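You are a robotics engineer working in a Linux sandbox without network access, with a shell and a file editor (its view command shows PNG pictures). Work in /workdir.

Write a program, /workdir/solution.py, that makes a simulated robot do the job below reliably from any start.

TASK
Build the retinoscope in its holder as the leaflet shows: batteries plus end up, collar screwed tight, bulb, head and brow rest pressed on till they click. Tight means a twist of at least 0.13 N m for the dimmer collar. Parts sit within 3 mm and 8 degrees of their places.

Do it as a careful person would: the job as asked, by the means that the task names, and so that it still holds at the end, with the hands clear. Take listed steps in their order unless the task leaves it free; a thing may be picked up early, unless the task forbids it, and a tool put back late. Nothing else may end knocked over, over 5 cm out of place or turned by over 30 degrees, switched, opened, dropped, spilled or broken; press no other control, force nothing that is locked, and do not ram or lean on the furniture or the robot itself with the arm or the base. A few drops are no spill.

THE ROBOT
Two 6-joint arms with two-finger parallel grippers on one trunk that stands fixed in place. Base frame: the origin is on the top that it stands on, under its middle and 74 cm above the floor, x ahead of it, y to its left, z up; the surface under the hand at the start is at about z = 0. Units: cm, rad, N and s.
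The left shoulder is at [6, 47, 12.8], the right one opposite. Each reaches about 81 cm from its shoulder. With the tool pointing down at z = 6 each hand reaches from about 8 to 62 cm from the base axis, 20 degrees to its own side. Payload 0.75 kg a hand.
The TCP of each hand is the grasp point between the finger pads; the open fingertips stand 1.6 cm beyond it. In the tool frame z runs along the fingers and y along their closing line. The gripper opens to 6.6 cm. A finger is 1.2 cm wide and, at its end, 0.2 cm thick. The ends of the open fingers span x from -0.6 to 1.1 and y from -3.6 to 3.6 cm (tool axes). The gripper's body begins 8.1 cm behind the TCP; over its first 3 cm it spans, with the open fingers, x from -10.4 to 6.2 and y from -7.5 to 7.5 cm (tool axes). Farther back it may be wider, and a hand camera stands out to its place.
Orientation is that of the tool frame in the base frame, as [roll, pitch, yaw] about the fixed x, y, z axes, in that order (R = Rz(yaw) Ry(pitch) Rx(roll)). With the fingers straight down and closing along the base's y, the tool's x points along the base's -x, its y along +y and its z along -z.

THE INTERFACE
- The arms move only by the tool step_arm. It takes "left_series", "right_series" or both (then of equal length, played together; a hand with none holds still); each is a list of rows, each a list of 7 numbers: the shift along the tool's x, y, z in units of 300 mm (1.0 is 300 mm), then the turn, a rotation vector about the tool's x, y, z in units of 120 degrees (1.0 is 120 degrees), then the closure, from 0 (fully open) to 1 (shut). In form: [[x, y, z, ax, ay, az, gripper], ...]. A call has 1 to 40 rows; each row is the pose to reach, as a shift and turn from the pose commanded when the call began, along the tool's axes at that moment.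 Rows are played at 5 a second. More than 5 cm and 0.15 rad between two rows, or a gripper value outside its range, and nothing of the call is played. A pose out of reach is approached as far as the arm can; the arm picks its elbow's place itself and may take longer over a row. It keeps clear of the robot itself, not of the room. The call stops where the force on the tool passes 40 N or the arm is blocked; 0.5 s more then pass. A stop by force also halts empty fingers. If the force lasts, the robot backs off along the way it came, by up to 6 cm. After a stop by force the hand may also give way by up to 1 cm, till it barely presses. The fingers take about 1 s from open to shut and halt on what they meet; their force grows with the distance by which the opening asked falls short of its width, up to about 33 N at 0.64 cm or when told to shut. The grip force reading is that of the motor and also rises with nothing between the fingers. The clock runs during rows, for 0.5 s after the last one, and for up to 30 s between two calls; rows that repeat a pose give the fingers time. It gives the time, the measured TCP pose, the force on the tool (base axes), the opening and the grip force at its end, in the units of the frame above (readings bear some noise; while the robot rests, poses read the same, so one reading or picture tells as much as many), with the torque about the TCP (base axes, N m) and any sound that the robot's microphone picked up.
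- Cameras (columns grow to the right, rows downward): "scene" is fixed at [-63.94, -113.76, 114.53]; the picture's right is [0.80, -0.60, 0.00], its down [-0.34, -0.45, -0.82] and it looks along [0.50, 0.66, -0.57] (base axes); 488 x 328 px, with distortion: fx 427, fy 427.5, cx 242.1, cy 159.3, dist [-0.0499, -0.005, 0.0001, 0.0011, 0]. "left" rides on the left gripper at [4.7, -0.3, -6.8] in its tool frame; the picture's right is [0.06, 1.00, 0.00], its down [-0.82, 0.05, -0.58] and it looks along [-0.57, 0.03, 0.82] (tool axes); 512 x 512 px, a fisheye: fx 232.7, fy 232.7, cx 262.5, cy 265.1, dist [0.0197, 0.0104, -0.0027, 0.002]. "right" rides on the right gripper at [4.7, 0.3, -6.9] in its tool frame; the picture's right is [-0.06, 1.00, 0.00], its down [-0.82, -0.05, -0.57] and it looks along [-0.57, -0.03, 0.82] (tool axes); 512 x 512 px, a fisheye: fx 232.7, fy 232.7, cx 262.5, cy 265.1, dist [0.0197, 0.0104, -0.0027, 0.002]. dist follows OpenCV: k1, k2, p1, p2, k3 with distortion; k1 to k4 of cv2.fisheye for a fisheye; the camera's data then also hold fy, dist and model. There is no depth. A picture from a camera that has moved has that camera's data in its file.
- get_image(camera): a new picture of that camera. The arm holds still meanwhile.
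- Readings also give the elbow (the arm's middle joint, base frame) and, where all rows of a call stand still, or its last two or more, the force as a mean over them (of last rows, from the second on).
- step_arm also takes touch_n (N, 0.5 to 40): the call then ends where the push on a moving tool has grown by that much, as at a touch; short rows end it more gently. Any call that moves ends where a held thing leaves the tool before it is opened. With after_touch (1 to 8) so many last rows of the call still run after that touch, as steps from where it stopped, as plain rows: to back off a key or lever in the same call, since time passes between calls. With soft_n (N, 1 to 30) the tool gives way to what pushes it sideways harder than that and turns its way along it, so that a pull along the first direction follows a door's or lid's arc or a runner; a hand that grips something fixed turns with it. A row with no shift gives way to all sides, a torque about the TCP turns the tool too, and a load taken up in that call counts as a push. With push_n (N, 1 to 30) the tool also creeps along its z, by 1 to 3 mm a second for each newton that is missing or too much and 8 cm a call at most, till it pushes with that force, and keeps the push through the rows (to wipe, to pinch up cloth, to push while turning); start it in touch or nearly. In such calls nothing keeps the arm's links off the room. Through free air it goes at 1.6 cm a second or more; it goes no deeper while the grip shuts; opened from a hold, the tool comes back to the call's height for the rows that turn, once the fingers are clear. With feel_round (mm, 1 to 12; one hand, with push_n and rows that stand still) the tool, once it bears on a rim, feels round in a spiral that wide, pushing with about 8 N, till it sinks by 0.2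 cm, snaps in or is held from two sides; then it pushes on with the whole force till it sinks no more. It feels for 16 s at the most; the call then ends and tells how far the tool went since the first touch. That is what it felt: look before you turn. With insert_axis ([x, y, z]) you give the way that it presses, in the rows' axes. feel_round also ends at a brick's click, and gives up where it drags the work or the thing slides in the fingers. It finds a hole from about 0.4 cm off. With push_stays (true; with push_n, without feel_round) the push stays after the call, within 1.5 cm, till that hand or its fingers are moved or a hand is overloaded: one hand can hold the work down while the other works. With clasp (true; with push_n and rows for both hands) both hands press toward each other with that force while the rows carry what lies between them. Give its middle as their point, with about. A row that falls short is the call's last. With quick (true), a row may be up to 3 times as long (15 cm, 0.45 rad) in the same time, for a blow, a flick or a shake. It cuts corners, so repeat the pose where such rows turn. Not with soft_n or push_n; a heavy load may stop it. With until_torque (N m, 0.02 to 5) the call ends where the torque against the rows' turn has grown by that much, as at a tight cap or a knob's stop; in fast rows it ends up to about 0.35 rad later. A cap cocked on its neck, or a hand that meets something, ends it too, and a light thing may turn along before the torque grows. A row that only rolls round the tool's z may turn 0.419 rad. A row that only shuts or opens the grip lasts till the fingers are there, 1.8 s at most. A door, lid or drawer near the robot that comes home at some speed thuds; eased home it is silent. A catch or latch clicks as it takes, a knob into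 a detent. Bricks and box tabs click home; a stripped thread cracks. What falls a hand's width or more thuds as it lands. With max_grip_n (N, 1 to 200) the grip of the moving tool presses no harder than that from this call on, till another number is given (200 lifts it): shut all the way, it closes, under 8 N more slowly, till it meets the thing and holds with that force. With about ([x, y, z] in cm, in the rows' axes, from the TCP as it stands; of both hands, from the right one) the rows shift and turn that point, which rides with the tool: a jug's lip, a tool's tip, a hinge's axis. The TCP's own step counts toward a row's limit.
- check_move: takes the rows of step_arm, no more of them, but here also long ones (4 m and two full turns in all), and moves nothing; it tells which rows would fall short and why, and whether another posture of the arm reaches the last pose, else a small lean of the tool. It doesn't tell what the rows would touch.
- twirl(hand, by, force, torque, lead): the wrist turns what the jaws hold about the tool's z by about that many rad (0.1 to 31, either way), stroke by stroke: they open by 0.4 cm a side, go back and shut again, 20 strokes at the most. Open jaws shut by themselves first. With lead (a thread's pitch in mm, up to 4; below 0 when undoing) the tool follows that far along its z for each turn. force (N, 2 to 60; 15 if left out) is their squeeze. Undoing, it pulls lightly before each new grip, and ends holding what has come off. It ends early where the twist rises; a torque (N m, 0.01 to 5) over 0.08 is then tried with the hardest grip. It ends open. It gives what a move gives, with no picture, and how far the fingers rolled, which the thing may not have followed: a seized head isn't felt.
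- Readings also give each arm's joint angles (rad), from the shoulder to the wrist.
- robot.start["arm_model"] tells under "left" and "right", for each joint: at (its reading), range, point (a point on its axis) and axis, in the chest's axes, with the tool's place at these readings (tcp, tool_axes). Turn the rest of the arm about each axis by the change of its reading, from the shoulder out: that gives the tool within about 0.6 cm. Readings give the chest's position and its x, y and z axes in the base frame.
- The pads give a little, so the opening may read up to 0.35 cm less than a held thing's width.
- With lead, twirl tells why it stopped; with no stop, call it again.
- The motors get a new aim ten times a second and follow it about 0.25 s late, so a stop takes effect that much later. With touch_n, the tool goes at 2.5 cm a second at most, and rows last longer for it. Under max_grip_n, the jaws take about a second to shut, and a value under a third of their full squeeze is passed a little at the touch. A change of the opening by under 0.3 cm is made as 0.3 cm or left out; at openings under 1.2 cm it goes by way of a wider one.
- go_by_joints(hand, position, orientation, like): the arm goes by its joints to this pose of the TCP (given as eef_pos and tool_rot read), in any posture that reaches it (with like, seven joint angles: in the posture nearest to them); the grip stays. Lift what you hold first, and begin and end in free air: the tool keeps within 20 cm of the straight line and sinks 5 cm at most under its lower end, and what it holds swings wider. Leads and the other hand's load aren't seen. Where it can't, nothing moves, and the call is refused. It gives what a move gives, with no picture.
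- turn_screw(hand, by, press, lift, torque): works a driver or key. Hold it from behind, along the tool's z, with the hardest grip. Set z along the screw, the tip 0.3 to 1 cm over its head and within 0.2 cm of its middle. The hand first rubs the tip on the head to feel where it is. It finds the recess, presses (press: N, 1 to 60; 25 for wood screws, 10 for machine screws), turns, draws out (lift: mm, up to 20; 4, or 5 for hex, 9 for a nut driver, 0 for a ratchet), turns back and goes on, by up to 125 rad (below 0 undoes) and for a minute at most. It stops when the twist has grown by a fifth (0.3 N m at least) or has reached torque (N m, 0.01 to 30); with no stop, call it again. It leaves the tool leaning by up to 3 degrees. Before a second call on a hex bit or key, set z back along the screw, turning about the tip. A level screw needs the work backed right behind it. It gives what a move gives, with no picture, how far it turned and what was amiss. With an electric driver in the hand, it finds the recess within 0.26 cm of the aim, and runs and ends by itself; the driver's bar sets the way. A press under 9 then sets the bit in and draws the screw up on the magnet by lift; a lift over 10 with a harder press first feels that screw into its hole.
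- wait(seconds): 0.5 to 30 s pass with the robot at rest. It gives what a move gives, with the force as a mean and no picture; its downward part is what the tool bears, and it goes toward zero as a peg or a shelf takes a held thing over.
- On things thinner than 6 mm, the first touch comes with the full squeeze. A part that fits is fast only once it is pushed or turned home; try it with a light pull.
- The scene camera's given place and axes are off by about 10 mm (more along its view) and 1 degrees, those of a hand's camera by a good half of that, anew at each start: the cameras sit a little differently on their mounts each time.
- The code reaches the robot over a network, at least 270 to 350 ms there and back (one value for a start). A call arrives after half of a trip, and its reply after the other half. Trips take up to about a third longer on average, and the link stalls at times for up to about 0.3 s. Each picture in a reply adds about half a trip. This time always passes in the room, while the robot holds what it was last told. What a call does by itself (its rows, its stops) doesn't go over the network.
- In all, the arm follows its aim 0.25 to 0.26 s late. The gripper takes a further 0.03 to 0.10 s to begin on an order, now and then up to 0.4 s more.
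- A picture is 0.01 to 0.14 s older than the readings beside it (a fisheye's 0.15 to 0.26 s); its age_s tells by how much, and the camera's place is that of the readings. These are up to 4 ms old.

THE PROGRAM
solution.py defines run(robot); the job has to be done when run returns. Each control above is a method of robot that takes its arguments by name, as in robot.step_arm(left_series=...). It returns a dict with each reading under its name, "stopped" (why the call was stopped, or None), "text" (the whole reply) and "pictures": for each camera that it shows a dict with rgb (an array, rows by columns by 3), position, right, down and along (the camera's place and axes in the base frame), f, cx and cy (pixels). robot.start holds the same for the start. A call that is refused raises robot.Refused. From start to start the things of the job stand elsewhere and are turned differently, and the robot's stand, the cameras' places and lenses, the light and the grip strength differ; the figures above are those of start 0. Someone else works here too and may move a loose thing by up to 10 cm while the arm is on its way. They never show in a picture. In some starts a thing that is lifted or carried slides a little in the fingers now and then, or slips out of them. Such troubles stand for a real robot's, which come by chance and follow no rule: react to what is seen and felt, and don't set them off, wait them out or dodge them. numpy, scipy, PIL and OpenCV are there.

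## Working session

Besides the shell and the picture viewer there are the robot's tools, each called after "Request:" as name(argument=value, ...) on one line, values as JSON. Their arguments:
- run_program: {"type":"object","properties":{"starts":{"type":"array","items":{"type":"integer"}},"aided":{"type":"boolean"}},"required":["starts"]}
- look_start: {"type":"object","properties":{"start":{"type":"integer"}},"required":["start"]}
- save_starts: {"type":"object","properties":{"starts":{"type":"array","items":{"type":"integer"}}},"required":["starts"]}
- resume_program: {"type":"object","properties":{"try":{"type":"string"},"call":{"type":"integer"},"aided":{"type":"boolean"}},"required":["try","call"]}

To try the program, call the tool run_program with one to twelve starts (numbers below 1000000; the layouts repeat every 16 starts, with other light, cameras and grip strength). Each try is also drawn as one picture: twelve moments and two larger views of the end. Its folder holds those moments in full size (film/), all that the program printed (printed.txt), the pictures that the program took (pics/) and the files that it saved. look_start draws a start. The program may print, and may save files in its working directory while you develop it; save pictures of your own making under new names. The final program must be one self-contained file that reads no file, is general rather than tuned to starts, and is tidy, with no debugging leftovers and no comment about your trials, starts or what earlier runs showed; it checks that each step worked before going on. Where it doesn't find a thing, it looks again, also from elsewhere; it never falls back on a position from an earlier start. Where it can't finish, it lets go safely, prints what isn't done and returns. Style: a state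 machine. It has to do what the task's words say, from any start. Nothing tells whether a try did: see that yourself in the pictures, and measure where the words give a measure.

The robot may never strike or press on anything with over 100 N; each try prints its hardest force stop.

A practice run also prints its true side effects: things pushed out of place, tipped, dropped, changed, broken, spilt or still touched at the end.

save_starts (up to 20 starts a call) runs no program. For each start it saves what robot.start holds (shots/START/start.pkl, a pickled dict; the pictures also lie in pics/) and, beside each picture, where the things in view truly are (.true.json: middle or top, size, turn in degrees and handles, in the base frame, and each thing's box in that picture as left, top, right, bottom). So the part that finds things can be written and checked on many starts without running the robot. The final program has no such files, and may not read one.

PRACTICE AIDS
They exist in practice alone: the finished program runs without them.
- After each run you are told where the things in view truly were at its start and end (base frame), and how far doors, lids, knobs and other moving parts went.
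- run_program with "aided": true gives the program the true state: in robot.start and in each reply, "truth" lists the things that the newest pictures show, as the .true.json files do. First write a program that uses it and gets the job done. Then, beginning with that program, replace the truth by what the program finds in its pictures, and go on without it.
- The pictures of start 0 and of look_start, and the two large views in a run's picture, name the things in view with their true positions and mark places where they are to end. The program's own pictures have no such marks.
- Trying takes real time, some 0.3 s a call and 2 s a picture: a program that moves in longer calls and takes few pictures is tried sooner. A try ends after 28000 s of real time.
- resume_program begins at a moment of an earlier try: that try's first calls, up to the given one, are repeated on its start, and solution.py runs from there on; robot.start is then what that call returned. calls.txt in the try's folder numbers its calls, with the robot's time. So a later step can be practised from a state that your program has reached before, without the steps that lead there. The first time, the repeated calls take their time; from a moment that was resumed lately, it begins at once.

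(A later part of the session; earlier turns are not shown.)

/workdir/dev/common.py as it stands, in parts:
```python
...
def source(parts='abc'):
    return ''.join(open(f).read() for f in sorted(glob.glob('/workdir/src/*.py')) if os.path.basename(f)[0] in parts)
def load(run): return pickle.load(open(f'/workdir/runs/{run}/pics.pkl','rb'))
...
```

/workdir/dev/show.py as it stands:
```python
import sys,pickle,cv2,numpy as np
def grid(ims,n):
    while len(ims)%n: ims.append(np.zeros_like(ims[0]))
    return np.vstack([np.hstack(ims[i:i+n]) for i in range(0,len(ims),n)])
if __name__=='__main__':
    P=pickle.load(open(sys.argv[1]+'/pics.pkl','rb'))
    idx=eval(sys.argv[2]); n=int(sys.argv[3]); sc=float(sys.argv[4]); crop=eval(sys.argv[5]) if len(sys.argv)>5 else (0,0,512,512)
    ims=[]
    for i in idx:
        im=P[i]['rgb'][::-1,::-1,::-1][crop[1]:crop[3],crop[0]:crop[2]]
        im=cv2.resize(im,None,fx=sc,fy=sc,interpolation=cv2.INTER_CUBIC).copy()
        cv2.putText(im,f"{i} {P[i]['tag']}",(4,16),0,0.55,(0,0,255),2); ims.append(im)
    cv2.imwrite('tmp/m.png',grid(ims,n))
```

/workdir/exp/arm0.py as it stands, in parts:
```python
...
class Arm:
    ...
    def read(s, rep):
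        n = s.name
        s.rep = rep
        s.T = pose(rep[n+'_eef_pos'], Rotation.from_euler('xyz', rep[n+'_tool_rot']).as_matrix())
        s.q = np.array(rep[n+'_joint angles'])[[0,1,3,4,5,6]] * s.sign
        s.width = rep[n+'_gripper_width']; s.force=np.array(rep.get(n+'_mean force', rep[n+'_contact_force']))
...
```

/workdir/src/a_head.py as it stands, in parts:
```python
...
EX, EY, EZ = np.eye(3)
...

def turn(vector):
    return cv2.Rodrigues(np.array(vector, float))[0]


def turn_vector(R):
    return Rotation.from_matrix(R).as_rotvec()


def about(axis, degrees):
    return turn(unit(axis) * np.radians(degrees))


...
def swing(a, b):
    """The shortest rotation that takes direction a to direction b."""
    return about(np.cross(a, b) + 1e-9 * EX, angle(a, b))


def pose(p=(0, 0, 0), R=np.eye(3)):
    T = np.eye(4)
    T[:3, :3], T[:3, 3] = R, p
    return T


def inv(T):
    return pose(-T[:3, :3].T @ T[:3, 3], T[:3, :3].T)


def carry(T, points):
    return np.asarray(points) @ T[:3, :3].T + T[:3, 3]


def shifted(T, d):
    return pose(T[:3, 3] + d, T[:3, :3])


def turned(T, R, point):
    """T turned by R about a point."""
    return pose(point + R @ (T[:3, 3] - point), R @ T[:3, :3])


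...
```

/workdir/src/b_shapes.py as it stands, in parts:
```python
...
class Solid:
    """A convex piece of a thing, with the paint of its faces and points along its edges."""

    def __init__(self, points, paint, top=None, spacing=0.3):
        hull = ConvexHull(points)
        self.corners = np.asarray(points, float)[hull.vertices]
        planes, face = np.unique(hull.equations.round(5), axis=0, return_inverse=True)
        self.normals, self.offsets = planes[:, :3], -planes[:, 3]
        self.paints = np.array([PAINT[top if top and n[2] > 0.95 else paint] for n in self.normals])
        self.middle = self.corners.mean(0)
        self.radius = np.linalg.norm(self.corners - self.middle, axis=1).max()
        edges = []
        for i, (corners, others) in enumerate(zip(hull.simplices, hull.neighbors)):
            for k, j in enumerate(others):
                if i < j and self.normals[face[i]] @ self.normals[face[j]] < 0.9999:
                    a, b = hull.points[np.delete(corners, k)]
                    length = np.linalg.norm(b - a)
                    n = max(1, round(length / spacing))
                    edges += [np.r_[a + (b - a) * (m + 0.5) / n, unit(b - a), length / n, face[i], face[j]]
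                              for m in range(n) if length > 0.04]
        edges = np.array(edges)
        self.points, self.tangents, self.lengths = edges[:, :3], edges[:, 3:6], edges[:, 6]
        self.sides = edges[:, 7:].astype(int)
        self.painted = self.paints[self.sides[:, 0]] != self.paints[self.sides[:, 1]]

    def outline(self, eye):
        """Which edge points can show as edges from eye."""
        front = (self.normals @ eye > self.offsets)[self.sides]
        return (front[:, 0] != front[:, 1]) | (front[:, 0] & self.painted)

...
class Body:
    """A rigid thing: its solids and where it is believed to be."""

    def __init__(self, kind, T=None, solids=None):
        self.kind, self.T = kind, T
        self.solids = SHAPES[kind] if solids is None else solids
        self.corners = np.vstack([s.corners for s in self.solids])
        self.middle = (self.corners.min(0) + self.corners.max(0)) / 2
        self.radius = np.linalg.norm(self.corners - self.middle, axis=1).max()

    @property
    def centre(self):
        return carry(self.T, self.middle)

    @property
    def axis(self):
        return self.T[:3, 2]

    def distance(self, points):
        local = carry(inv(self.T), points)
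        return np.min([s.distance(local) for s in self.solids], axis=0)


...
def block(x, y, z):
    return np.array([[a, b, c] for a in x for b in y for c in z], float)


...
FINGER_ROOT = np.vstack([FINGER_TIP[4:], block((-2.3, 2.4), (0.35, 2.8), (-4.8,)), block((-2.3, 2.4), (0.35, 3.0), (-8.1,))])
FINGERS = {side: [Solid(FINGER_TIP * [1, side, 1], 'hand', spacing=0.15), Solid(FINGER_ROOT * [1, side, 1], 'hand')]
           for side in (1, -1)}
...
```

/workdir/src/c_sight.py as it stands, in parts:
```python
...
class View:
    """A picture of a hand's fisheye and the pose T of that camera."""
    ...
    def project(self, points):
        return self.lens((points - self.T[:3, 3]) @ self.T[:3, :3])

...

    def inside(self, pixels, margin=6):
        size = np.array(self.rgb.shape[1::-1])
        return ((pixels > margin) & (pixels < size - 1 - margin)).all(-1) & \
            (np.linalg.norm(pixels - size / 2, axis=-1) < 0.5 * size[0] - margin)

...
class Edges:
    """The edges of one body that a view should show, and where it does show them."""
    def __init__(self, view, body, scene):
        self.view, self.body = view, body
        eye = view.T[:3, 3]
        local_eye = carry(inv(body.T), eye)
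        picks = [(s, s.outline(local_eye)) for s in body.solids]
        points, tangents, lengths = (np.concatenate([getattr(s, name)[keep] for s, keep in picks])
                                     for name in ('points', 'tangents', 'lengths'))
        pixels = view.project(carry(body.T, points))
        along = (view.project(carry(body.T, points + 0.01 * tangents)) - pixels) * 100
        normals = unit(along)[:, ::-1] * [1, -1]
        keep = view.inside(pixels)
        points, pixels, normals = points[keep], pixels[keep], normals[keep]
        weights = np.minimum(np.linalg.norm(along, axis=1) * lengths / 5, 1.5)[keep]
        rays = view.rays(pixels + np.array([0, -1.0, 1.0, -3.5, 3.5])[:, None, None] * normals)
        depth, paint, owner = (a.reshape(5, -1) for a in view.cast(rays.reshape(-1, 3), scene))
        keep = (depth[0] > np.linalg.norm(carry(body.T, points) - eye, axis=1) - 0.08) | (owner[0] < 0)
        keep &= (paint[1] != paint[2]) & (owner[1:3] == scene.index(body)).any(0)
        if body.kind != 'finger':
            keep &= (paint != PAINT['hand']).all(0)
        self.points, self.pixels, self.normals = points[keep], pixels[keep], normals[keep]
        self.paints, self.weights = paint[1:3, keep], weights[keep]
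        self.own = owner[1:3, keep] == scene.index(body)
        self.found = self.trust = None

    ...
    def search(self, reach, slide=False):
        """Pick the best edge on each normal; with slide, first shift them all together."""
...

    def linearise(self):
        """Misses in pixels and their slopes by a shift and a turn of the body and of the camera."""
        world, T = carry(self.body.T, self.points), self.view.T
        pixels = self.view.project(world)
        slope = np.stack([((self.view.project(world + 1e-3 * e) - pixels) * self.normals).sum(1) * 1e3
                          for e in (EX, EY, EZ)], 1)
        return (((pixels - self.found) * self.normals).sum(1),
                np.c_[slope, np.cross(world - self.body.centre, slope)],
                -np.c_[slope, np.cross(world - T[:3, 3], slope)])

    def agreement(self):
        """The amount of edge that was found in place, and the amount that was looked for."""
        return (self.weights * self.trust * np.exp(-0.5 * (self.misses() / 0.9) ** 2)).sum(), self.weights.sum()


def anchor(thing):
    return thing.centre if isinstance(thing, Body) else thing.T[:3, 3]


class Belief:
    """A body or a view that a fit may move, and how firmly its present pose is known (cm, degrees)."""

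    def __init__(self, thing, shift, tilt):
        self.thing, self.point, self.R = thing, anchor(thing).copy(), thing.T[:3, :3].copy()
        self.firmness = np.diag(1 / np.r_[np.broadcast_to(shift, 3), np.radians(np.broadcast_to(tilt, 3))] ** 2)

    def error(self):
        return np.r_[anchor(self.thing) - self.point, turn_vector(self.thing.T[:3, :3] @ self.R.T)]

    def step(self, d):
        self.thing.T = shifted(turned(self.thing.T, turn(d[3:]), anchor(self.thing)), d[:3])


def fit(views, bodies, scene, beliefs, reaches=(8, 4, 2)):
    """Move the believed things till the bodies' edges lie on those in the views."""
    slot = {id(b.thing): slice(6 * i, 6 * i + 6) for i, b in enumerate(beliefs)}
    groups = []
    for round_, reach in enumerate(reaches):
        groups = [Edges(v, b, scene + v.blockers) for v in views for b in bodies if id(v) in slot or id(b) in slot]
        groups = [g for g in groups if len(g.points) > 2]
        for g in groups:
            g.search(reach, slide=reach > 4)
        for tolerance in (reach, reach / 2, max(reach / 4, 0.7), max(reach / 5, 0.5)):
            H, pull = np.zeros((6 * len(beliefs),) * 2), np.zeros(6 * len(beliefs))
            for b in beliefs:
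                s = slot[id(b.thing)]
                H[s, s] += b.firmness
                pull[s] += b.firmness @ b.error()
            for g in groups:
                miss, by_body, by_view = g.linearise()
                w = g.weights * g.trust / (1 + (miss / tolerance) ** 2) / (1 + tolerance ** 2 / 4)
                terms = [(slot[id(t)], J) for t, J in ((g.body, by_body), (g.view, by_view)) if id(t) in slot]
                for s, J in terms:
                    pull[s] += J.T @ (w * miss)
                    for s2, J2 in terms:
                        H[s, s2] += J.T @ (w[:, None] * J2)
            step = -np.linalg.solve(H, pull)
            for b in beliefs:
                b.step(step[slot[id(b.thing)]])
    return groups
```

```bash
cd /workdir; python3 - <<'E'
s=open('src/c_sight.py').read()
a=s.index('    def linearise(self):'); b=s.index('    def agreement(self):')
s=s[:a]+'''    def linearise(self):
        """The points, their misses in pixels, and how these grow with a shift of the points."""
        world = carry(self.body.T, self.points)
        pixels = self.view.project(world + 1e-3 * np.eye(4, 3)[:, None])
        misses = ((pixels - self.found) * self.normals).sum(-1)
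        return world, misses[3], (misses[:3] - misses[3]).T * 1e3

'''+s[b:]
a=s.index('def anchor(thing):')
s=s[:a]+'''class Belief:
    """Bodies and views that a fit may move as one, and how firmly their present pose is known (cm, degrees)."""

    def __init__(self, things, shift, tilt, point=None):
        self.things, self.moved = things, np.zeros(6)
        self.point = np.array(things[0].centre if point is None else point, float)
        self.firmness = np.diag(1 / np.r_[np.broadcast_to(shift, 3), np.radians(np.broadcast_to(tilt, 3))] ** 2)
        self.doubt = np.linalg.inv(self.firmness)

    def step(self, d):
        for thing in self.things:
            thing.T = shifted(turned(thing.T, turn(d[3:]), self.point), d[:3])
        self.point += d[:3]
        self.moved += d


def fit(views, bodies, scene, beliefs, reaches=(8, 4, 2)):
    """Move the believed things till the bodies' edges lie on those in the views."""
    slots = [slice(6 * i, 6 * i + 6) for i in range(len(beliefs))]
    pairs = [(view, body, [(s, b, (body in b.things) - (view in b.things)) for s, b in zip(slots, beliefs)
                           if (body in b.things) != (view in b.things)]) for view in views for body in bodies]
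    for reach in reaches:
        groups = [(Edges(view, body, scene + view.blockers), links) for view, body, links in pairs
                  if links and view.faces(body)]
        groups = [(g, links) for g, links in groups if len(g.points) > 2]
        for g, _ in groups:
            g.search(reach, slide=reach > 4)
        for tolerance in (reach, reach / 2, max(reach / 4, 0.7), max(reach / 5, 0.5)):
            H, pull = np.zeros((6 * len(beliefs),) * 2), np.zeros(6 * len(beliefs))
            for s, b in zip(slots, beliefs):
                H[s, s], pull[s] = b.firmness, b.firmness @ b.moved
            for g, links in groups:
                world, miss, slope = g.linearise()
                w = g.weights * g.trust / (1 + (miss / tolerance) ** 2) / (1 + tolerance ** 2 / 4)
                index = np.r_[tuple(s for s, _, _ in links)]
                J = np.hstack([sign * np.c_[slope, cross(world - b.point, slope)] for _, b, sign in links])
                pull[index] += J.T @ (w * miss)
                H[np.ix_(index, index)] += J.T @ (w[:, None] * J)
            doubt = np.linalg.inv(H)
            for s, b in zip(slots, beliefs):
                b.step(-doubt[s] @ pull)
                b.doubt = doubt[s, s]
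    return [g for g, _ in groups]


def support(groups):
    """The amount of edge that a fit found in place, and its share of what was looked for."""
    found, wanted = np.sum([g.agreement() for g in groups] + [(0, 1e-6)], axis=0)
    return found, found / wanted


def fingers_at(T, width):
    return [Body('finger', T @ pose([0, side * width / 2, 0]), solids) for side, solids in FINGERS.items()]


def find_mount(pictures, widths, nominal):
    """Where a hand's camera truly sits in its tool frame, from the outlines of the fingertips."""
    views, tips, aloft = [View(p) for p in pictures], [], [pose([100, 0, 100 * k + 100]) for k in range(len(pictures))]
    for view, width, T in zip(views, widths, aloft):
        view.T = T @ nominal
        tips.append([Body('finger', f.T, f.solids[:1]) for f in fingers_at(T, width)])
    return views, tips, aloft
'''
s=s.replace('''    def inside(self, pixels, margin=6):''','''    @property
    def centre(self):
        return self.T[:3, 3]

    def faces(self, body):
        to = body.centre - self.centre
        return to @ self.T[:3, 2] > 0.4 * np.linalg.norm(to) - body.radius

    def inside(self, pixels, margin=6):''')
open('src/c_sight.py','w').write(s)
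s=open('src/a_head.py').read()
s=s.replace('''def turn(vector):''','''def cross(a, b):
    return a[..., [1, 2, 0]] * b[..., [2, 0, 1]] - a[..., [2, 0, 1]] * b[..., [1, 2, 0]]


def turn(vector):''').replace('np.cross(a, b) + 1e-9','cross(a, b) + 1e-9')
open('src/a_head.py','w').write(s)
E
```

```text
(no output)
```

```bash
cd /workdir; python3 - <<'E'
s=open('src/c_sight.py').read()
a=s.index('def find_mount(')
s=s[:a]+'''def find_mount(pictures, widths, nominal):
    """Where a hand's camera truly sits in its tool frame, from the outlines of the fingertips."""
    aloft, views = pose([500, 0, 100]), [View(p) for p in pictures]
    for view, width in zip(views, widths):
        view.T, view.blockers = aloft @ nominal, fingers_at(aloft, width)
    groups = fit(views, [], [], [Belief(views, 0.7, 0.35)], (36, 20, 12, 6, 4, 3, 2))
    return inv(aloft) @ views[0].T, support(groups)[1]
'''
s=s.replace('''if (body in b.things) != (view in b.things)]) for view in views for body in bodies]''','''if (body in b.things) != (view in b.things)])
             for view in views for body in bodies + view.blockers]''')
s=s.replace('''        picks = [(s, s.outline(local_eye)) for s in body.solids]''','''        picks = [(s, s.outline(local_eye) & s.exact) for s in body.solids]''')
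open('src/c_sight.py','w').write(s)
s=open('src/b_shapes.py').read()
s=s.replace('''top=None, spacing=0.3):
''','''top=None, spacing=0.3, exact=True):
        self.exact = exact
''')
s=s.replace("Solid(FINGER_ROOT * [1, side, 1], 'hand')]","Solid(FINGER_ROOT * [1, side, 1], 'hand', exact=False)]")
open('src/b_shapes.py','w').write(s)
E
cat > dev/t1.py <<'E'
from common import *
exec(source('abc'))
np.set_printoptions(linewidth=220,suppress=True,precision=2)
NAMES={'handle':'pe handle','battery':'battery','sleeve':'sleeve','collar':'collar','bulb':'bulb','head':'head','brow rest':'brow'}
def truebodies(truth):
    out=[]
    for k,n in NAMES.items():
        for o in truth:
            if n in o['name']:
                b=Body(k); R=about(EZ,o['yaw'])@about(EX,o['tilt']); b.T=pose(o['centre']-R@b.middle,R); b.o=o; out.append(b)
    return out
def marks(P):
    B=[]
    for n in ('board','holder'):
        o=[o for p in P for o in (p['truth'] or []) if n in o['name']][0]; B.append(Body(n,pose(o['centre'][:2]+[0],about(EZ,o['yaw']))))
    return B
def nominal(P,hand):
    L=[inv(p['tool'])@View(p).read for p in P if p['hand']==hand][:1]
    return L[0]
E
cat > dev/t7.py <<'E'
from t1 import *
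for s in (3,10,14,15):
    P=load(f'009_start{s}')
    for h in ('left','right'):
        S=[p for p in P if p['hand']==h]; N=nominal(P,h)
        for sel in ([0,1],[0],[2,3,4,5,1],[6,7,8,9]):
            t=time.time(); M,q=find_mount([S[i] for i in sel],[S[i]['width'] for i in sel],N)
            print(s,h,sel,M[:3,3]-N[:3,3],np.degrees(turn_vector(M[:3,:3]@N[:3,:3].T)),round(q,2),round(time.time()-t,2))
E
python3 dev/t7.py
```

```text
3 left [0, 1] [0.48 0.04 0.4 ] [ 0.06 -0.27 -0.24] 0.74 0.08
3 left [0] [0.49 0.02 0.42] [ 0.02 -0.33 -0.31] 0.83 0.04
3 left [2, 3, 4, 5, 1] [ 0.5  -0.01  0.42] [-0.11 -0.4  -0.44] 0.75 0.18
3 left [6, 7, 8, 9] [ 0.5  -0.02  0.43] [-0.15 -0.44 -0.5 ] 0.8 0.15
3 right [0, 1] [-0.57  0.16  2.64] [-0.07  0.08  0.06] 0.24 0.08
3 right [0] [-0.57  0.16  2.62] [-0.04  0.16  0.01] 0.44 0.04
3 right [2, 3, 4, 5, 1] [-1.03  0.11  0.16] [-0.18  0.2  -0.47] 0.77 0.18
3 right [6, 7, 8, 9] [-1.03  0.11  0.17] [-0.18  0.2  -0.48] 0.8 0.15
10 left [0, 1] [0.18 0.01 0.24] [ 0.41 -0.03 -0.63] 0.51 0.08
10 left [0] [0.19 0.01 0.27] [ 0.38 -0.07 -0.62] 0.54 0.04
10 left [2, 3, 4, 5, 1] [ 0.19 -0.03  0.27] [ 0.28 -0.12 -0.79] 0.7 0.18
10 left [6, 7, 8, 9] [ 0.19 -0.03  0.28] [ 0.29 -0.1  -0.79] 0.77 0.15
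10 right [0, 1] [-0.54 -0.08  0.96] [ 0.01  0.14 -0.05] 0.74 0.08
10 right [0] [-0.53 -0.07  0.98] [ 0.1   0.03 -0.02] 0.86 0.04
10 right [2, 3, 4, 5, 1] [-0.54 -0.07  0.97] [ 0.14  0.07 -0.02] 0.75 0.19
10 right [6, 7, 8, 9] [-0.53 -0.07  0.97] [ 0.11  0.04 -0.05] 0.77 0.15
14 left [0, 1] [-0.61 -0.08  0.17] [ 0.22 -0.81 -0.21] 0.7 0.08
14 left [0] [-0.61 -0.07  0.17] [ 0.23 -0.71 -0.16] 0.74 0.04
14 left [2, 3, 4, 5, 1] [-0.59 -0.07  0.2 ] [ 0.24 -1.04 -0.17] 0.76 0.18
14 left [6, 7, 8, 9] [-0.58 -0.07  0.2 ] [ 0.26 -1.06 -0.16] 0.83 0.14
14 right [0, 1] [ 0.28  0.27 -0.57] [ 0.01 -0.23 -0.41] 0.74 0.08
14 right [0] [ 0.29  0.27 -0.56] [ 0.07 -0.28 -0.47] 0.83 0.04
14 right [2, 3, 4, 5, 1] [ 0.3   0.23 -0.57] [-0.13 -0.32 -0.64] 0.76 0.19
14 right [6, 7, 8, 9] [ 0.3   0.23 -0.56] [-0.08 -0.32 -0.64] 0.79 0.15
15 left [0, 1] [-0.    0.31 -0.09] [ 0.14  0.08 -0.42] 0.68 0.09
15 left [0] [ 0.01  0.28 -0.08] [ 0.01  0.01 -0.55] 0.79 0.04
15 left [2, 3, 4, 5, 1] [ 0.01  0.22 -0.07] [-0.24  0.01 -0.76] 0.76 0.19
15 left [6, 7, 8, 9] [ 0.01  0.22 -0.06] [-0.2   0.01 -0.75] 0.85 0.15
15 right [0, 1] [ 0.02 -0.45 -0.61] [-0.26 -0.05  0.46] 0.71 0.08
15 right [0] [ 0.03 -0.45 -0.59] [-0.24 -0.11  0.44] 0.82 0.04
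15 right [2, 3, 4, 5, 1] [ 0.03 -0.43 -0.6 ] [-0.19 -0.08  0.46] 0.75 0.19
15 right [6, 7, 8, 9] [ 0.03 -0.45 -0.6 ] [-0.24 -0.06  0.43] 0.76 0.15
```

```bash
cd /workdir; python3 - <<'E'
s=open('src/c_sight.py').read()
a=s.index('def find_mount(')
s=s[:a]+'''def find_mount(pictures, widths, nominal):
    """Where a hand's camera truly sits in its tool frame, from the outlines of the fingertips."""
    aloft, views, tries = pose([500, 0, 100]), [View(p) for p in pictures], []
    for x, y, z in np.vstack([np.zeros(3), block((-0.7, 0.7), (-0.3, 0.3), (-0.8, 0.8))]):
        for view, width in zip(views, widths):
            view.T, view.blockers = aloft @ shifted(nominal, [x, y, z]), fingers_at(aloft, width)
        groups = fit(views, [], [], [Belief(views, 0.7, 0.45)], (24, 12, 6, 4, 3, 2))
        tries.append((support(groups)[0], inv(aloft) @ views[0].T))
    return max(tries, key=lambda t: t[0])[1]
'''
open('src/c_sight.py','w').write(s)
E
cat > dev/t7.py <<'E'
from t1 import *
out={}
for s in (3,10,14,15):
    P=load(f'009_start{s}'); B=marks(P); V=[]; t=time.time()
    T={}
    for p in P:
        for o in p['truth'] or []: T[o['name'],tuple(o['centre'])]=o
    parts=truebodies(list(T.values()))
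    for h in ('left','right'):
        S=[p for p in P if p['hand']==h]; N=nominal(P,h)
        M=find_mount([S[i] for i in (0,1,2,3)],[S[i]['width'] for i in (0,1,2,3)],N)
        for p in S[2:]:
            v=View(p); v.tool=v.read@inv(N); v.M=M; v.T=v.tool@M; v.blockers=fingers_at(v.tool,p['width']); v.p=p
            best=None
            for yaw in (0,-3,3):
                v.T=v.tool@pose(R=about(EZ,yaw))@M; v.blockers=fingers_at(v.T@inv(M),p['width'])
                G=fit([v],B,B+parts,[Belief([v]+v.blockers,0.4,3,v.tool[:3,3])],(24,12,6,3,2))
                if best is None or support(G)[0]>best[0][0]: best=(support(G),v.T.copy())
            v.T=best[1]; v.blockers=fingers_at(v.T@inv(M),p['width']); v.q=best[0]
            if v.q[1]>0.3: V.append(v)
    bel=[Belief([v]+v.blockers,0.6,3) for v in V]+[Belief([B[1]],(0.2,0.2,1e-4),(1e-3,1e-3,2))]
    G=fit(V,B,B+parts,bel,(3,2))
    print(s,len(V),time.time()-t,bel[-1].moved)
    for v,b in zip(V,bel):
        true=v.T@inv(v.M)
        out.setdefault((s,v.p['hand']),[]).append(dict(read=v.tool,true=true,q=v.p['q'],F=v.p['force'],doubt=b.doubt,sup=v.q,cam=v.centre))
pickle.dump(out,open('tmp/err.pkl','wb'))
for k in list(out)[:2]:
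    for x in out[k]:
        w=np.degrees(turn_vector(x['true'][:3,:3]@x['read'][:3,:3].T))
        print(k,x['read'][:3,3].round(0),x['q'],x['true'][:3,3]-x['read'][:3,3],w,np.array(x['sup']),np.sqrt(np.diag(x['doubt']))[:3].max().round(2))
E
python3 dev/t7.py
```

```text
3 44 12.771153926849365 [ 0.06 -0.02  0.   -0.    0.   -0.  ]
10 42 12.901568174362183 [-0.03 -0.01  0.   -0.    0.    0.  ]
14 44 12.793715000152588 [-0.05  0.06  0.   -0.    0.    0.01]
15 44 14.022319793701172 [ 0.14  0.03  0.   -0.    0.   -0.01]
(3, 'left') [15. 16. 21.] [-1.26 -0.18  1.83 -0.03  1.37  0.28] [-0.17 -0.67  0.09] [-1.3  -2.81 -3.57] [127.39   0.56] 0.2
(3, 'left') [27. 24. 20.] [-0.65 -0.3   2.01 -0.29  1.23  1.51] [ 0.24 -0.09  0.31] [ 0.28 -3.55 -3.23] [98.31  0.54] 0.31
(3, 'left') [23. 12. 20.] [-1.1   0.02  1.66 -0.05  1.36  1.01] [ 0.09 -0.69  0.23] [-0.78 -2.7  -3.78] [134.65   0.53] 0.17
(3, 'left') [31. 19. 23.] [-0.66 -0.15  1.81 -0.38  1.22  2.2 ] [ 0.26 -0.39  0.08] [ 0.17 -3.48 -3.21] [96.79  0.51] 0.31
(3, 'left') [23. 14. 15.] [-1.1   0.07  1.74 -0.    1.32  1.01] [ 0.12 -0.71  0.23] [-0.74 -2.39 -4.09] [148.39   0.57] 0.14
(3, 'left') [30. 22. 20.] [-0.61 -0.21  1.97 -0.41  1.15  1.81] [ 0.26 -0.18  0.21] [ 0.36 -3.71 -3.26] [99.81  0.53] 0.29
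(3, 'left') [28. 10. 20.] [-0.95  0.23  1.38 -0.18  1.54  1.68] [ 0.16 -0.68  0.01] [-0.9  -2.59 -3.56] [101.48   0.6 ] 0.21
(3, 'left') [20. 26. 22.] [-0.81 -0.5   2.1  -0.2   1.34  1.23] [ 0.22 -0.23  0.25] [-0.23 -3.38 -3.27] [98.95  0.54] 0.31
(3, 'left') [23. 29. 16.] [-0.39 -0.42  2.32 -0.6   1.23  1.66] [ 0.19  0.23 -0.05] [ 0.65 -3.66 -2.87] [87.27  0.52] 0.27
(3, 'left') [15. 22. 20.] [-1.13 -0.52  2.18 -0.15  1.18  0.47] [-0.18 -0.53  0.14] [-1.05 -3.65 -3.15] [109.69   0.56] 0.25
(3, 'left') [24. 41. 22.] [ 0.24 -0.59  2.24 -0.55  1.64  1.99] [-0.02  0.57 -0.24] [ 1.85 -2.59 -2.41] [61.49  0.46] 0.41
(3, 'left') [18. 27. 21.] [-0.85 -0.58  2.18 -0.22  1.31  0.46] [ 0.12 -0.21  0.27] [-0.2  -3.63 -3.14] [76.05  0.5 ] 0.35
(3, 'left') [32. 11. 17.] [-0.81  0.32  1.37 -0.31  1.52  1.81] [ 0.22 -0.66 -0.18] [-0.77 -2.6  -3.41] [101.3    0.59] 0.2
(3, 'left') [18. 30. 17.] [-0.44 -0.71  2.48 -0.6   1.19  1.37] [ 0.14  0.2  -0.01] [ 0.7 -4.  -2.6] [78.46  0.48] 0.29
(3, 'left') [30. 15. 15.] [-0.75  0.16  1.68 -0.38  1.3   1.64] [ 0.3  -0.49 -0.03] [-0.51 -3.09 -3.72] [117.51   0.56] 0.19
(3, 'left') [18. 29. 24.] [-0.8  -0.71  2.19 -0.22  1.34  0.61] [ 0.1  -0.1   0.25] [-0.07 -3.83 -2.87] [77.15  0.52] 0.37
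(3, 'left') [23. 27. 23.] [-0.62 -0.49  2.08 -0.34  1.32  1.55] [ 0.21 -0.03  0.23] [ 0.24 -3.67 -2.91] [95.32  0.54] 0.33
(3, 'left') [28. 15. 19.] [-0.85  0.08  1.61 -0.22  1.44  1.52] [ 0.21 -0.53  0.09] [-0.6  -2.85 -3.51] [111.08   0.56] 0.23
(3, 'left') [20. 17. 16.] [-1.12 -0.11  1.91 -0.04  1.26  0.52] [ 0.07 -0.57  0.24] [-0.81 -2.66 -3.96] [127.82   0.56] 0.18
(3, 'left') [11. 17. 17.] [-1.45 -0.3   2.08  0.1   1.16 -0.44] [-0.21 -0.68  0.25] [-1.31 -2.67 -4.11] [96.65  0.53] 0.23
(3, 'left') [12. 23. 22.] [-1.25 -0.53  2.11 -0.08  1.31  0.06] [-0.12 -0.52  0.12] [-1.39 -3.31 -3.29] [99.67  0.55] 0.29
(3, 'left') [19. 21. 19.] [-1.03 -0.36  2.08 -0.12  1.23  0.8 ] [ 0.11 -0.43  0.28] [-0.7  -3.19 -3.6 ] [112.87   0.55] 0.24
(3, 'right') [ 15. -30.  15.] [ 0.83 -0.68  2.45  0.26  1.21 -1.06] [ 0.47 -0.37 -0.27] [-3.89 -0.78 -1.71] [136.07   0.49] 0.15
(3, 'right') [ 17. -15.  19.] [ 1.17 -0.29  2.08  0.17  0.97 -0.43] [ 0.44  0.   -0.3 ] [-3.09 -1.36 -1.75] [150.27   0.55] 0.15
(3, 'right') [ 18. -29.  18.] [ 0.77 -0.64  2.33  0.25  1.22 -1.4 ] [ 0.4  -0.32 -0.39] [-3.59 -0.62 -2.06] [131.8    0.51] 0.16
(3, 'right') [23. -2. 14.] [ 1.19  0.34  1.4   0.07  1.24 -1.46] [ 0.39 -0.03 -0.24] [-2.77 -2.88 -2.22] [119.1    0.46] 0.14
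(3, 'right') [ 18. -25.  17.] [ 0.97 -0.47  2.23  0.13  1.19 -1.47] [ 0.55 -0.26 -0.21] [-3.21 -1.68 -2.07] [158.63   0.63] 0.14
(3, 'right') [ 28. -15.  15.] [ 0.76 -0.12  2.1   0.63  0.81 -2.13] [-0.31 -0.   -0.66] [-3.05  0.18 -0.53] [122.41   0.57] 0.14
(3, 'right') [ 21. -24.  21.] [ 0.9  -0.3   1.94  0.12  1.49 -1.32] [ 0.51 -0.26 -0.15] [-3.84 -2.07 -2.41] [156.92   0.59] 0.17
(3, 'right') [ 13. -14.  19.] [ 1.38 -0.21  1.95 -0.03  1.16  0.06] [ 0.72  0.08 -0.08] [-2.27 -2.08 -2.2 ] [148.34   0.53] 0.16
(3, 'right') [ 13. -39.  24.] [ 0.05 -1.01  2.3   0.43  1.79 -1.38] [-0.1  -0.45 -0.32] [-4.06  1.93 -2.94] [104.17   0.51] 0.31
(3, 'right') [27. -8. 20.] [ 1.02  0.12  1.55  0.16  1.22 -1.77] [ 0.22 -0.21 -0.29] [-2.79 -2.15 -2.4 ] [109.45   0.48] 0.21
(3, 'right') [ 20. -24.  15.] [ 0.83 -0.26  2.15  0.29  1.25 -1.6 ] [ 0.32 -0.37 -0.32] [-4.01 -1.45 -1.36] [155.95   0.62] 0.1
(3, 'right') [ 13. -30.  24.] [ 0.76 -0.92  2.31  0.37  1.34 -0.79] [ 0.43 -0.34 -0.45] [-3.62  0.03 -2.46] [131.63   0.5 ] 0.25
(3, 'right') [ 21. -20.  17.] [ 1.01 -0.24  2.03  0.08  1.22 -1.41] [ 0.52 -0.21 -0.15] [-3.21 -2.15 -2.01] [185.92   0.62] 0.11
(3, 'right') [ 14. -26.  25.] [ 1.03 -0.68  2.15  0.21  1.33 -0.3 ] [ 0.57 -0.26 -0.27] [-3.23 -1.01 -2.67] [162.61   0.57] 0.27
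(3, 'right') [ 18. -22.  14.] [ 1.02 -0.28  2.18  0.15  1.15 -1.01] [ 0.52 -0.24 -0.21] [-3.48 -1.78 -1.59] [180.43   0.63] 0.09
(3, 'right') [ 12. -18.  18.] [ 1.26 -0.48  2.27  0.19  0.87  0.12] [ 0.44  0.01 -0.33] [-2.75 -0.92 -1.33] [147.61   0.53] 0.15
(3, 'right') [ 19. -18.  16.] [ 1.09 -0.13  1.95  0.09  1.29 -1.2 ] [ 0.6  -0.19 -0.14] [-3.27 -2.54 -1.93] [178.06   0.6 ] 0.09
(3, 'right') [ 15. -17.  17.] [ 1.28 -0.38  2.21 -0.01  0.91  0.01] [ 0.55  0.08 -0.14] [-2.42 -1.5  -1.75] [143.25   0.54] 0.14
(3, 'right') [ 15. -21.  16.] [ 1.18 -0.39  2.23  0.09  1.08 -1.04] [ 0.59 -0.12 -0.17] [-2.89 -2.14 -1.89] [192.94   0.61] 0.1
(3, 'right') [ 28. -14.  17.] [ 0.78  0.04  1.77  0.47  1.23 -1.41] [ 0.06 -0.21 -0.65] [-4.18 -0.4  -1.15] [155.93   0.56] 0.12
(3, 'right') [ 23. -32.  18.] [ 0.46 -0.58  2.28  0.32  1.29 -1.68] [ 0.12 -0.38 -0.38] [-3.99  0.28 -1.94] [115.51   0.55] 0.22
(3, 'right') [29. -8. 19.] [ 0.88  0.23  1.46  0.38  1.36 -1.37] [ 0.19 -0.27 -0.63] [-4.06 -1.17 -1.83] [136.64   0.54] 0.14
```

```bash
cd /workdir; cat > dev/t8.py <<'E'
from t1 import *
D=pickle.load(open('tmp/err.pkl','rb'))
def chain(sh,q):
    A=turn(EZ*q[0]); A1=A@turn(EY*q[1]); B=A1@turn(EY*q[2]); C=B@turn(EZ*q[3]); Dm=C@turn(EY*q[4])
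    e=sh+A1@[6,0,30]; w=e+B@[0,0,30]; p=w+Dm@[0,0,19.97]
    ax=np.array([EZ,A[:,1],A[:,1],B[:,2],C[:,1],Dm[:,2]]); pt=np.array([sh,sh,e,w,w,w])
    return ax,pt,p,Dm@turn(EZ*q[5])
def feats(x,sh,kinds):
    ax,pt,p,R=chain(sh,x['q']); J=np.c_[cross(ax,p-pt),ax].T
    cols=[];sd=[]
    if 'o' in kinds: cols+=list(J.T); sd+=[0.04]*6
    if 'g' in kinds:
        e,w=pt[2],pt[3]; hand=w+R@[-1,0,6]
        ms=[((sh+e)/2,0.8,1),((e+w)/2,0.75,2),(hand,0.9,3)]
        for j in (1,2,3,4):
            tau=sum(m*9.8*np.cross(c-pt[j],-EZ)@ax[j]/100 for c,m,k in ms if k>=min(j,3)); cols.append(J[:,j]*tau); sd.append(0.01 if j<3 else 0.05)
    if 'b' in kinds:
        for e in np.eye(3): cols+=[np.r_[e,0,0,0],np.r_[np.cross(e,p-sh),e]]; sd+=[0.2,0.01]
    if 't' in kinds:
        for e in R.T: cols+=[np.r_[e,0,0,0],np.r_[0,0,0,e]]; sd+=[0.1,0.01]
    if 'f' in kinds:
        for j in (1,2): cols.append(J[:,j]*(np.cross(pt[3]-pt[j],x['F'])@ax[j]/100)); sd.append(0.003)
    if 's' in kinds:
        for j in range(6): cols.append(J[:,j]*(x['q'][j]-[0,0,1.8,0,1.2,0][j])); sd.append(0.02)
    return np.array(cols).T,np.array(sd)
for k,L in D.items():
    sh=np.array([6,47 if k[1]=='left' else -47,12.8])
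    for kinds in ('o','og','ogt','ogtb','ogtbf','ogtbfs'):
        F=[feats(x,sh,kinds) for x in L]; sd=F[0][1]
        Y=[np.r_[x['true'][:3,3]-x['read'][:3,3],turn_vector(x['true'][:3,:3]@x['read'][:3,:3].T)] for x in L]
        W=[np.linalg.inv(x['doubt']*0.25+np.diag([.05]*3+[.003]*3)**2) for x in L]
        H=np.diag(1/sd**2)+sum(f[0].T@w@f[0] for f,w in zip(F,W)); th=np.linalg.solve(H,sum(f[0].T@w@y for f,w,y in zip(F,W,Y)))
        r=np.array([y-f[0]@th for f,y in zip(F,Y)])
        print(k,'%-6s'%kinds,r.std(0)[:3],np.degrees(r.std(0)[3:]),(th*1000).round(0) if kinds in('og','ogtbf') else '')
E
python3 dev/t8.py
```

```text
(3, 'left') o      [0.16 0.13 0.1 ] [0.11 0.21 0.15] 
(3, 'left') og     [0.15 0.12 0.08] [0.11 0.21 0.14] [-20.  -6. -18.  28. -27.  45.   1.   4.   5.   1.]
(3, 'left') ogt    [0.12 0.1  0.1 ] [0.13 0.12 0.13] 
(3, 'left') ogtb   [0.08 0.07 0.08] [0.1  0.11 0.13] 
(3, 'left') ogtbf  [0.08 0.07 0.08] [0.1  0.11 0.13] [ -14.    7.  -21.   28.  -23.   45.    0.    3.   12.    3. -353.   -3.  -85.   -6.  -83.   -1.  123.   -2.   18.   -5.  -73.    3.   -0.   -0.]
(3, 'left') ogtbfs [0.06 0.06 0.08] [0.08 0.1  0.1 ] 
(3, 'right') o      [0.09 0.14 0.13] [0.21 0.28 0.12] 
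(3, 'right') og     [0.1  0.13 0.06] [0.18 0.36 0.12] [ 19.  27.  -2. -69.  15.  70.  -2.  -4. -24.  20.]
(3, 'right') ogt    [0.07 0.06 0.07] [0.1  0.17 0.08] 
(3, 'right') ogtb   [0.04 0.04 0.05] [0.08 0.13 0.04] 
(3, 'right') ogtbf  [0.04 0.04 0.05] [0.08 0.13 0.04] [ 11.   2.   9. -58.  19.  57.   0.  -3.  -4.   6. 114.  -4. 396.  -1.   4.   1. -40.   1.   7.  10.  -5.   4.   0.   0.]
(3, 'right') ogtbfs [0.04 0.04 0.04] [0.08 0.13 0.04] 
(10, 'left') o      [0.1  0.12 0.1 ] [0.12 0.15 0.11] 
(10, 'left') og     [0.1  0.1  0.09] [0.17 0.13 0.12] [ 6.  8. -0. 27. 29. 38. -0. -2. -4. 26.]
(10, 'left') ogt    [0.09 0.07 0.08] [0.12 0.09 0.12] 
(10, 'left') ogtb   [0.09 0.05 0.07] [0.1  0.07 0.11] 
(10, 'left') ogtbf  [0.08 0.05 0.07] [0.1  0.08 0.11] [ -0.   2.  -1.  21.  29.  32.  -0.   1.  10.   2. 366.  -2. -32.  -3.  24.  -0.  49.  -1.  52.   4. -15.   2.  -1.  -0.]
(10, 'left') ogtbfs [0.08 0.05 0.07] [0.1  0.09 0.11] 
(10, 'right') o      [0.08 0.09 0.05] [0.12 0.12 0.08] 
(10, 'right') og     [0.07 0.07 0.04] [0.13 0.1  0.08] [ -6.  10.   0. -12.  15. -17.  -0.  -3.  -4.  29.]
(10, 'right') ogt    [0.05 0.06 0.04] [0.08 0.06 0.08] 
(10, 'right') ogtb   [0.03 0.04 0.02] [0.09 0.07 0.07] 
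(10, 'right') ogtbf  [0.03 0.04 0.03] [0.09 0.06 0.07] [  1.   1.   3. -10.  15. -12.  -0.  -2. -13.   3. 272.  -3.  48.   3.  53.   0. 118.   1. -30.   5. -15.  -1.   0.   0.]
(10, 'right') ogtbfs [0.03 0.04 0.02] [0.08 0.07 0.06] 
(14, 'left') o      [0.12 0.13 0.14] [0.23 0.09 0.13] 
(14, 'left') og     [0.11 0.12 0.08] [0.27 0.15 0.13] [ 20. -20.  14. -55. -11.  14.   2.  -0.  16.  26.]
(14, 'left') ogt    [0.08 0.07 0.09] [0.15 0.15 0.13] 
(14, 'left') ogtb   [0.08 0.04 0.07] [0.08 0.09 0.12] 
(14, 'left') ogtbf  [0.08 0.04 0.06] [0.1  0.09 0.11] [  20.    6.   -3.  -59.  -12.   15.    1.    3.   18.    4. -225.  -10.  230.  -10.   11.    1.    9.   -3.   30.    4. -100.    1.   -1.   -0.]
(14, 'left') ogtbfs [0.08 0.04 0.06] [0.1  0.1  0.11] 
(14, 'right') o      [0.11 0.03 0.08] [0.11 0.08 0.07] 
(14, 'right') og     [0.12 0.03 0.06] [0.09 0.12 0.08] [-14.  -2.  17.  26.  27. -39.   0.  -6.  11.  -2.]
(14, 'right') ogt    [0.08 0.05 0.05] [0.13 0.09 0.05] 
(14, 'right') ogtb   [0.05 0.03 0.03] [0.08 0.1  0.05] 
(14, 'right') ogtbf  [0.04 0.03 0.03] [0.08 0.09 0.05] [ -5.  -4.   8.  20.  18. -29.   0.  -2.  -7.   2. 266.  -1. -90.   8. 124.  -0.   2.  -1.  71.  -1. -57.  -2.   0.   0.]
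(14, 'right') ogtbfs [0.04 0.03 0.03] [0.08 0.1  0.05] 
(15, 'left') o      [0.1  0.12 0.1 ] [0.12 0.13 0.09] 
(15, 'left') og     [0.09 0.11 0.08] [0.16 0.12 0.09] [ -1.  19. -35.  41.  41.  16.  -1.   3.   2.  11.]
(15, 'left') ogt    [0.08 0.07 0.07] [0.11 0.09 0.08] 
(15, 'left') ogtb   [0.07 0.06 0.06] [0.09 0.08 0.08] 
(15, 'left') ogtbf  [0.06 0.06 0.06] [0.1  0.08 0.08] [ -10.   18.  -28.   39.   44.    6.   -1.    1.    3.   -1.  293.    3.  136.   -2. -136.   -1.   65.    2.   83.   -1.  -51.    0.    0.    0.]
(15, 'left') ogtbfs [0.06 0.06 0.06] [0.09 0.08 0.07] 
(15, 'right') o      [0.09 0.1  0.08] [0.19 0.2  0.1 ] 
(15, 'right') og     [0.09 0.07 0.06] [0.15 0.19 0.12] [  8.   3.  24.   1.   2.  54.  -0.  -9.  33. -10.]
(15, 'right') ogt    [0.06 0.06 0.06] [0.13 0.18 0.08] 
(15, 'right') ogtb   [0.06 0.04 0.04] [0.09 0.15 0.08] 
(15, 'right') ogtbf  [0.06 0.03 0.04] [0.09 0.15 0.08] [  -1.   -1.    1.   -8.   -3.   43.   -0.   -3.   -2.    2. -453.   -1.  162.    7.  -11.   -0.   66.   -4.   68.    3.  -30.    3.    0.    0.]
(15, 'right') ogtbfs [0.05 0.03 0.04] [0.1  0.14 0.06] 
```

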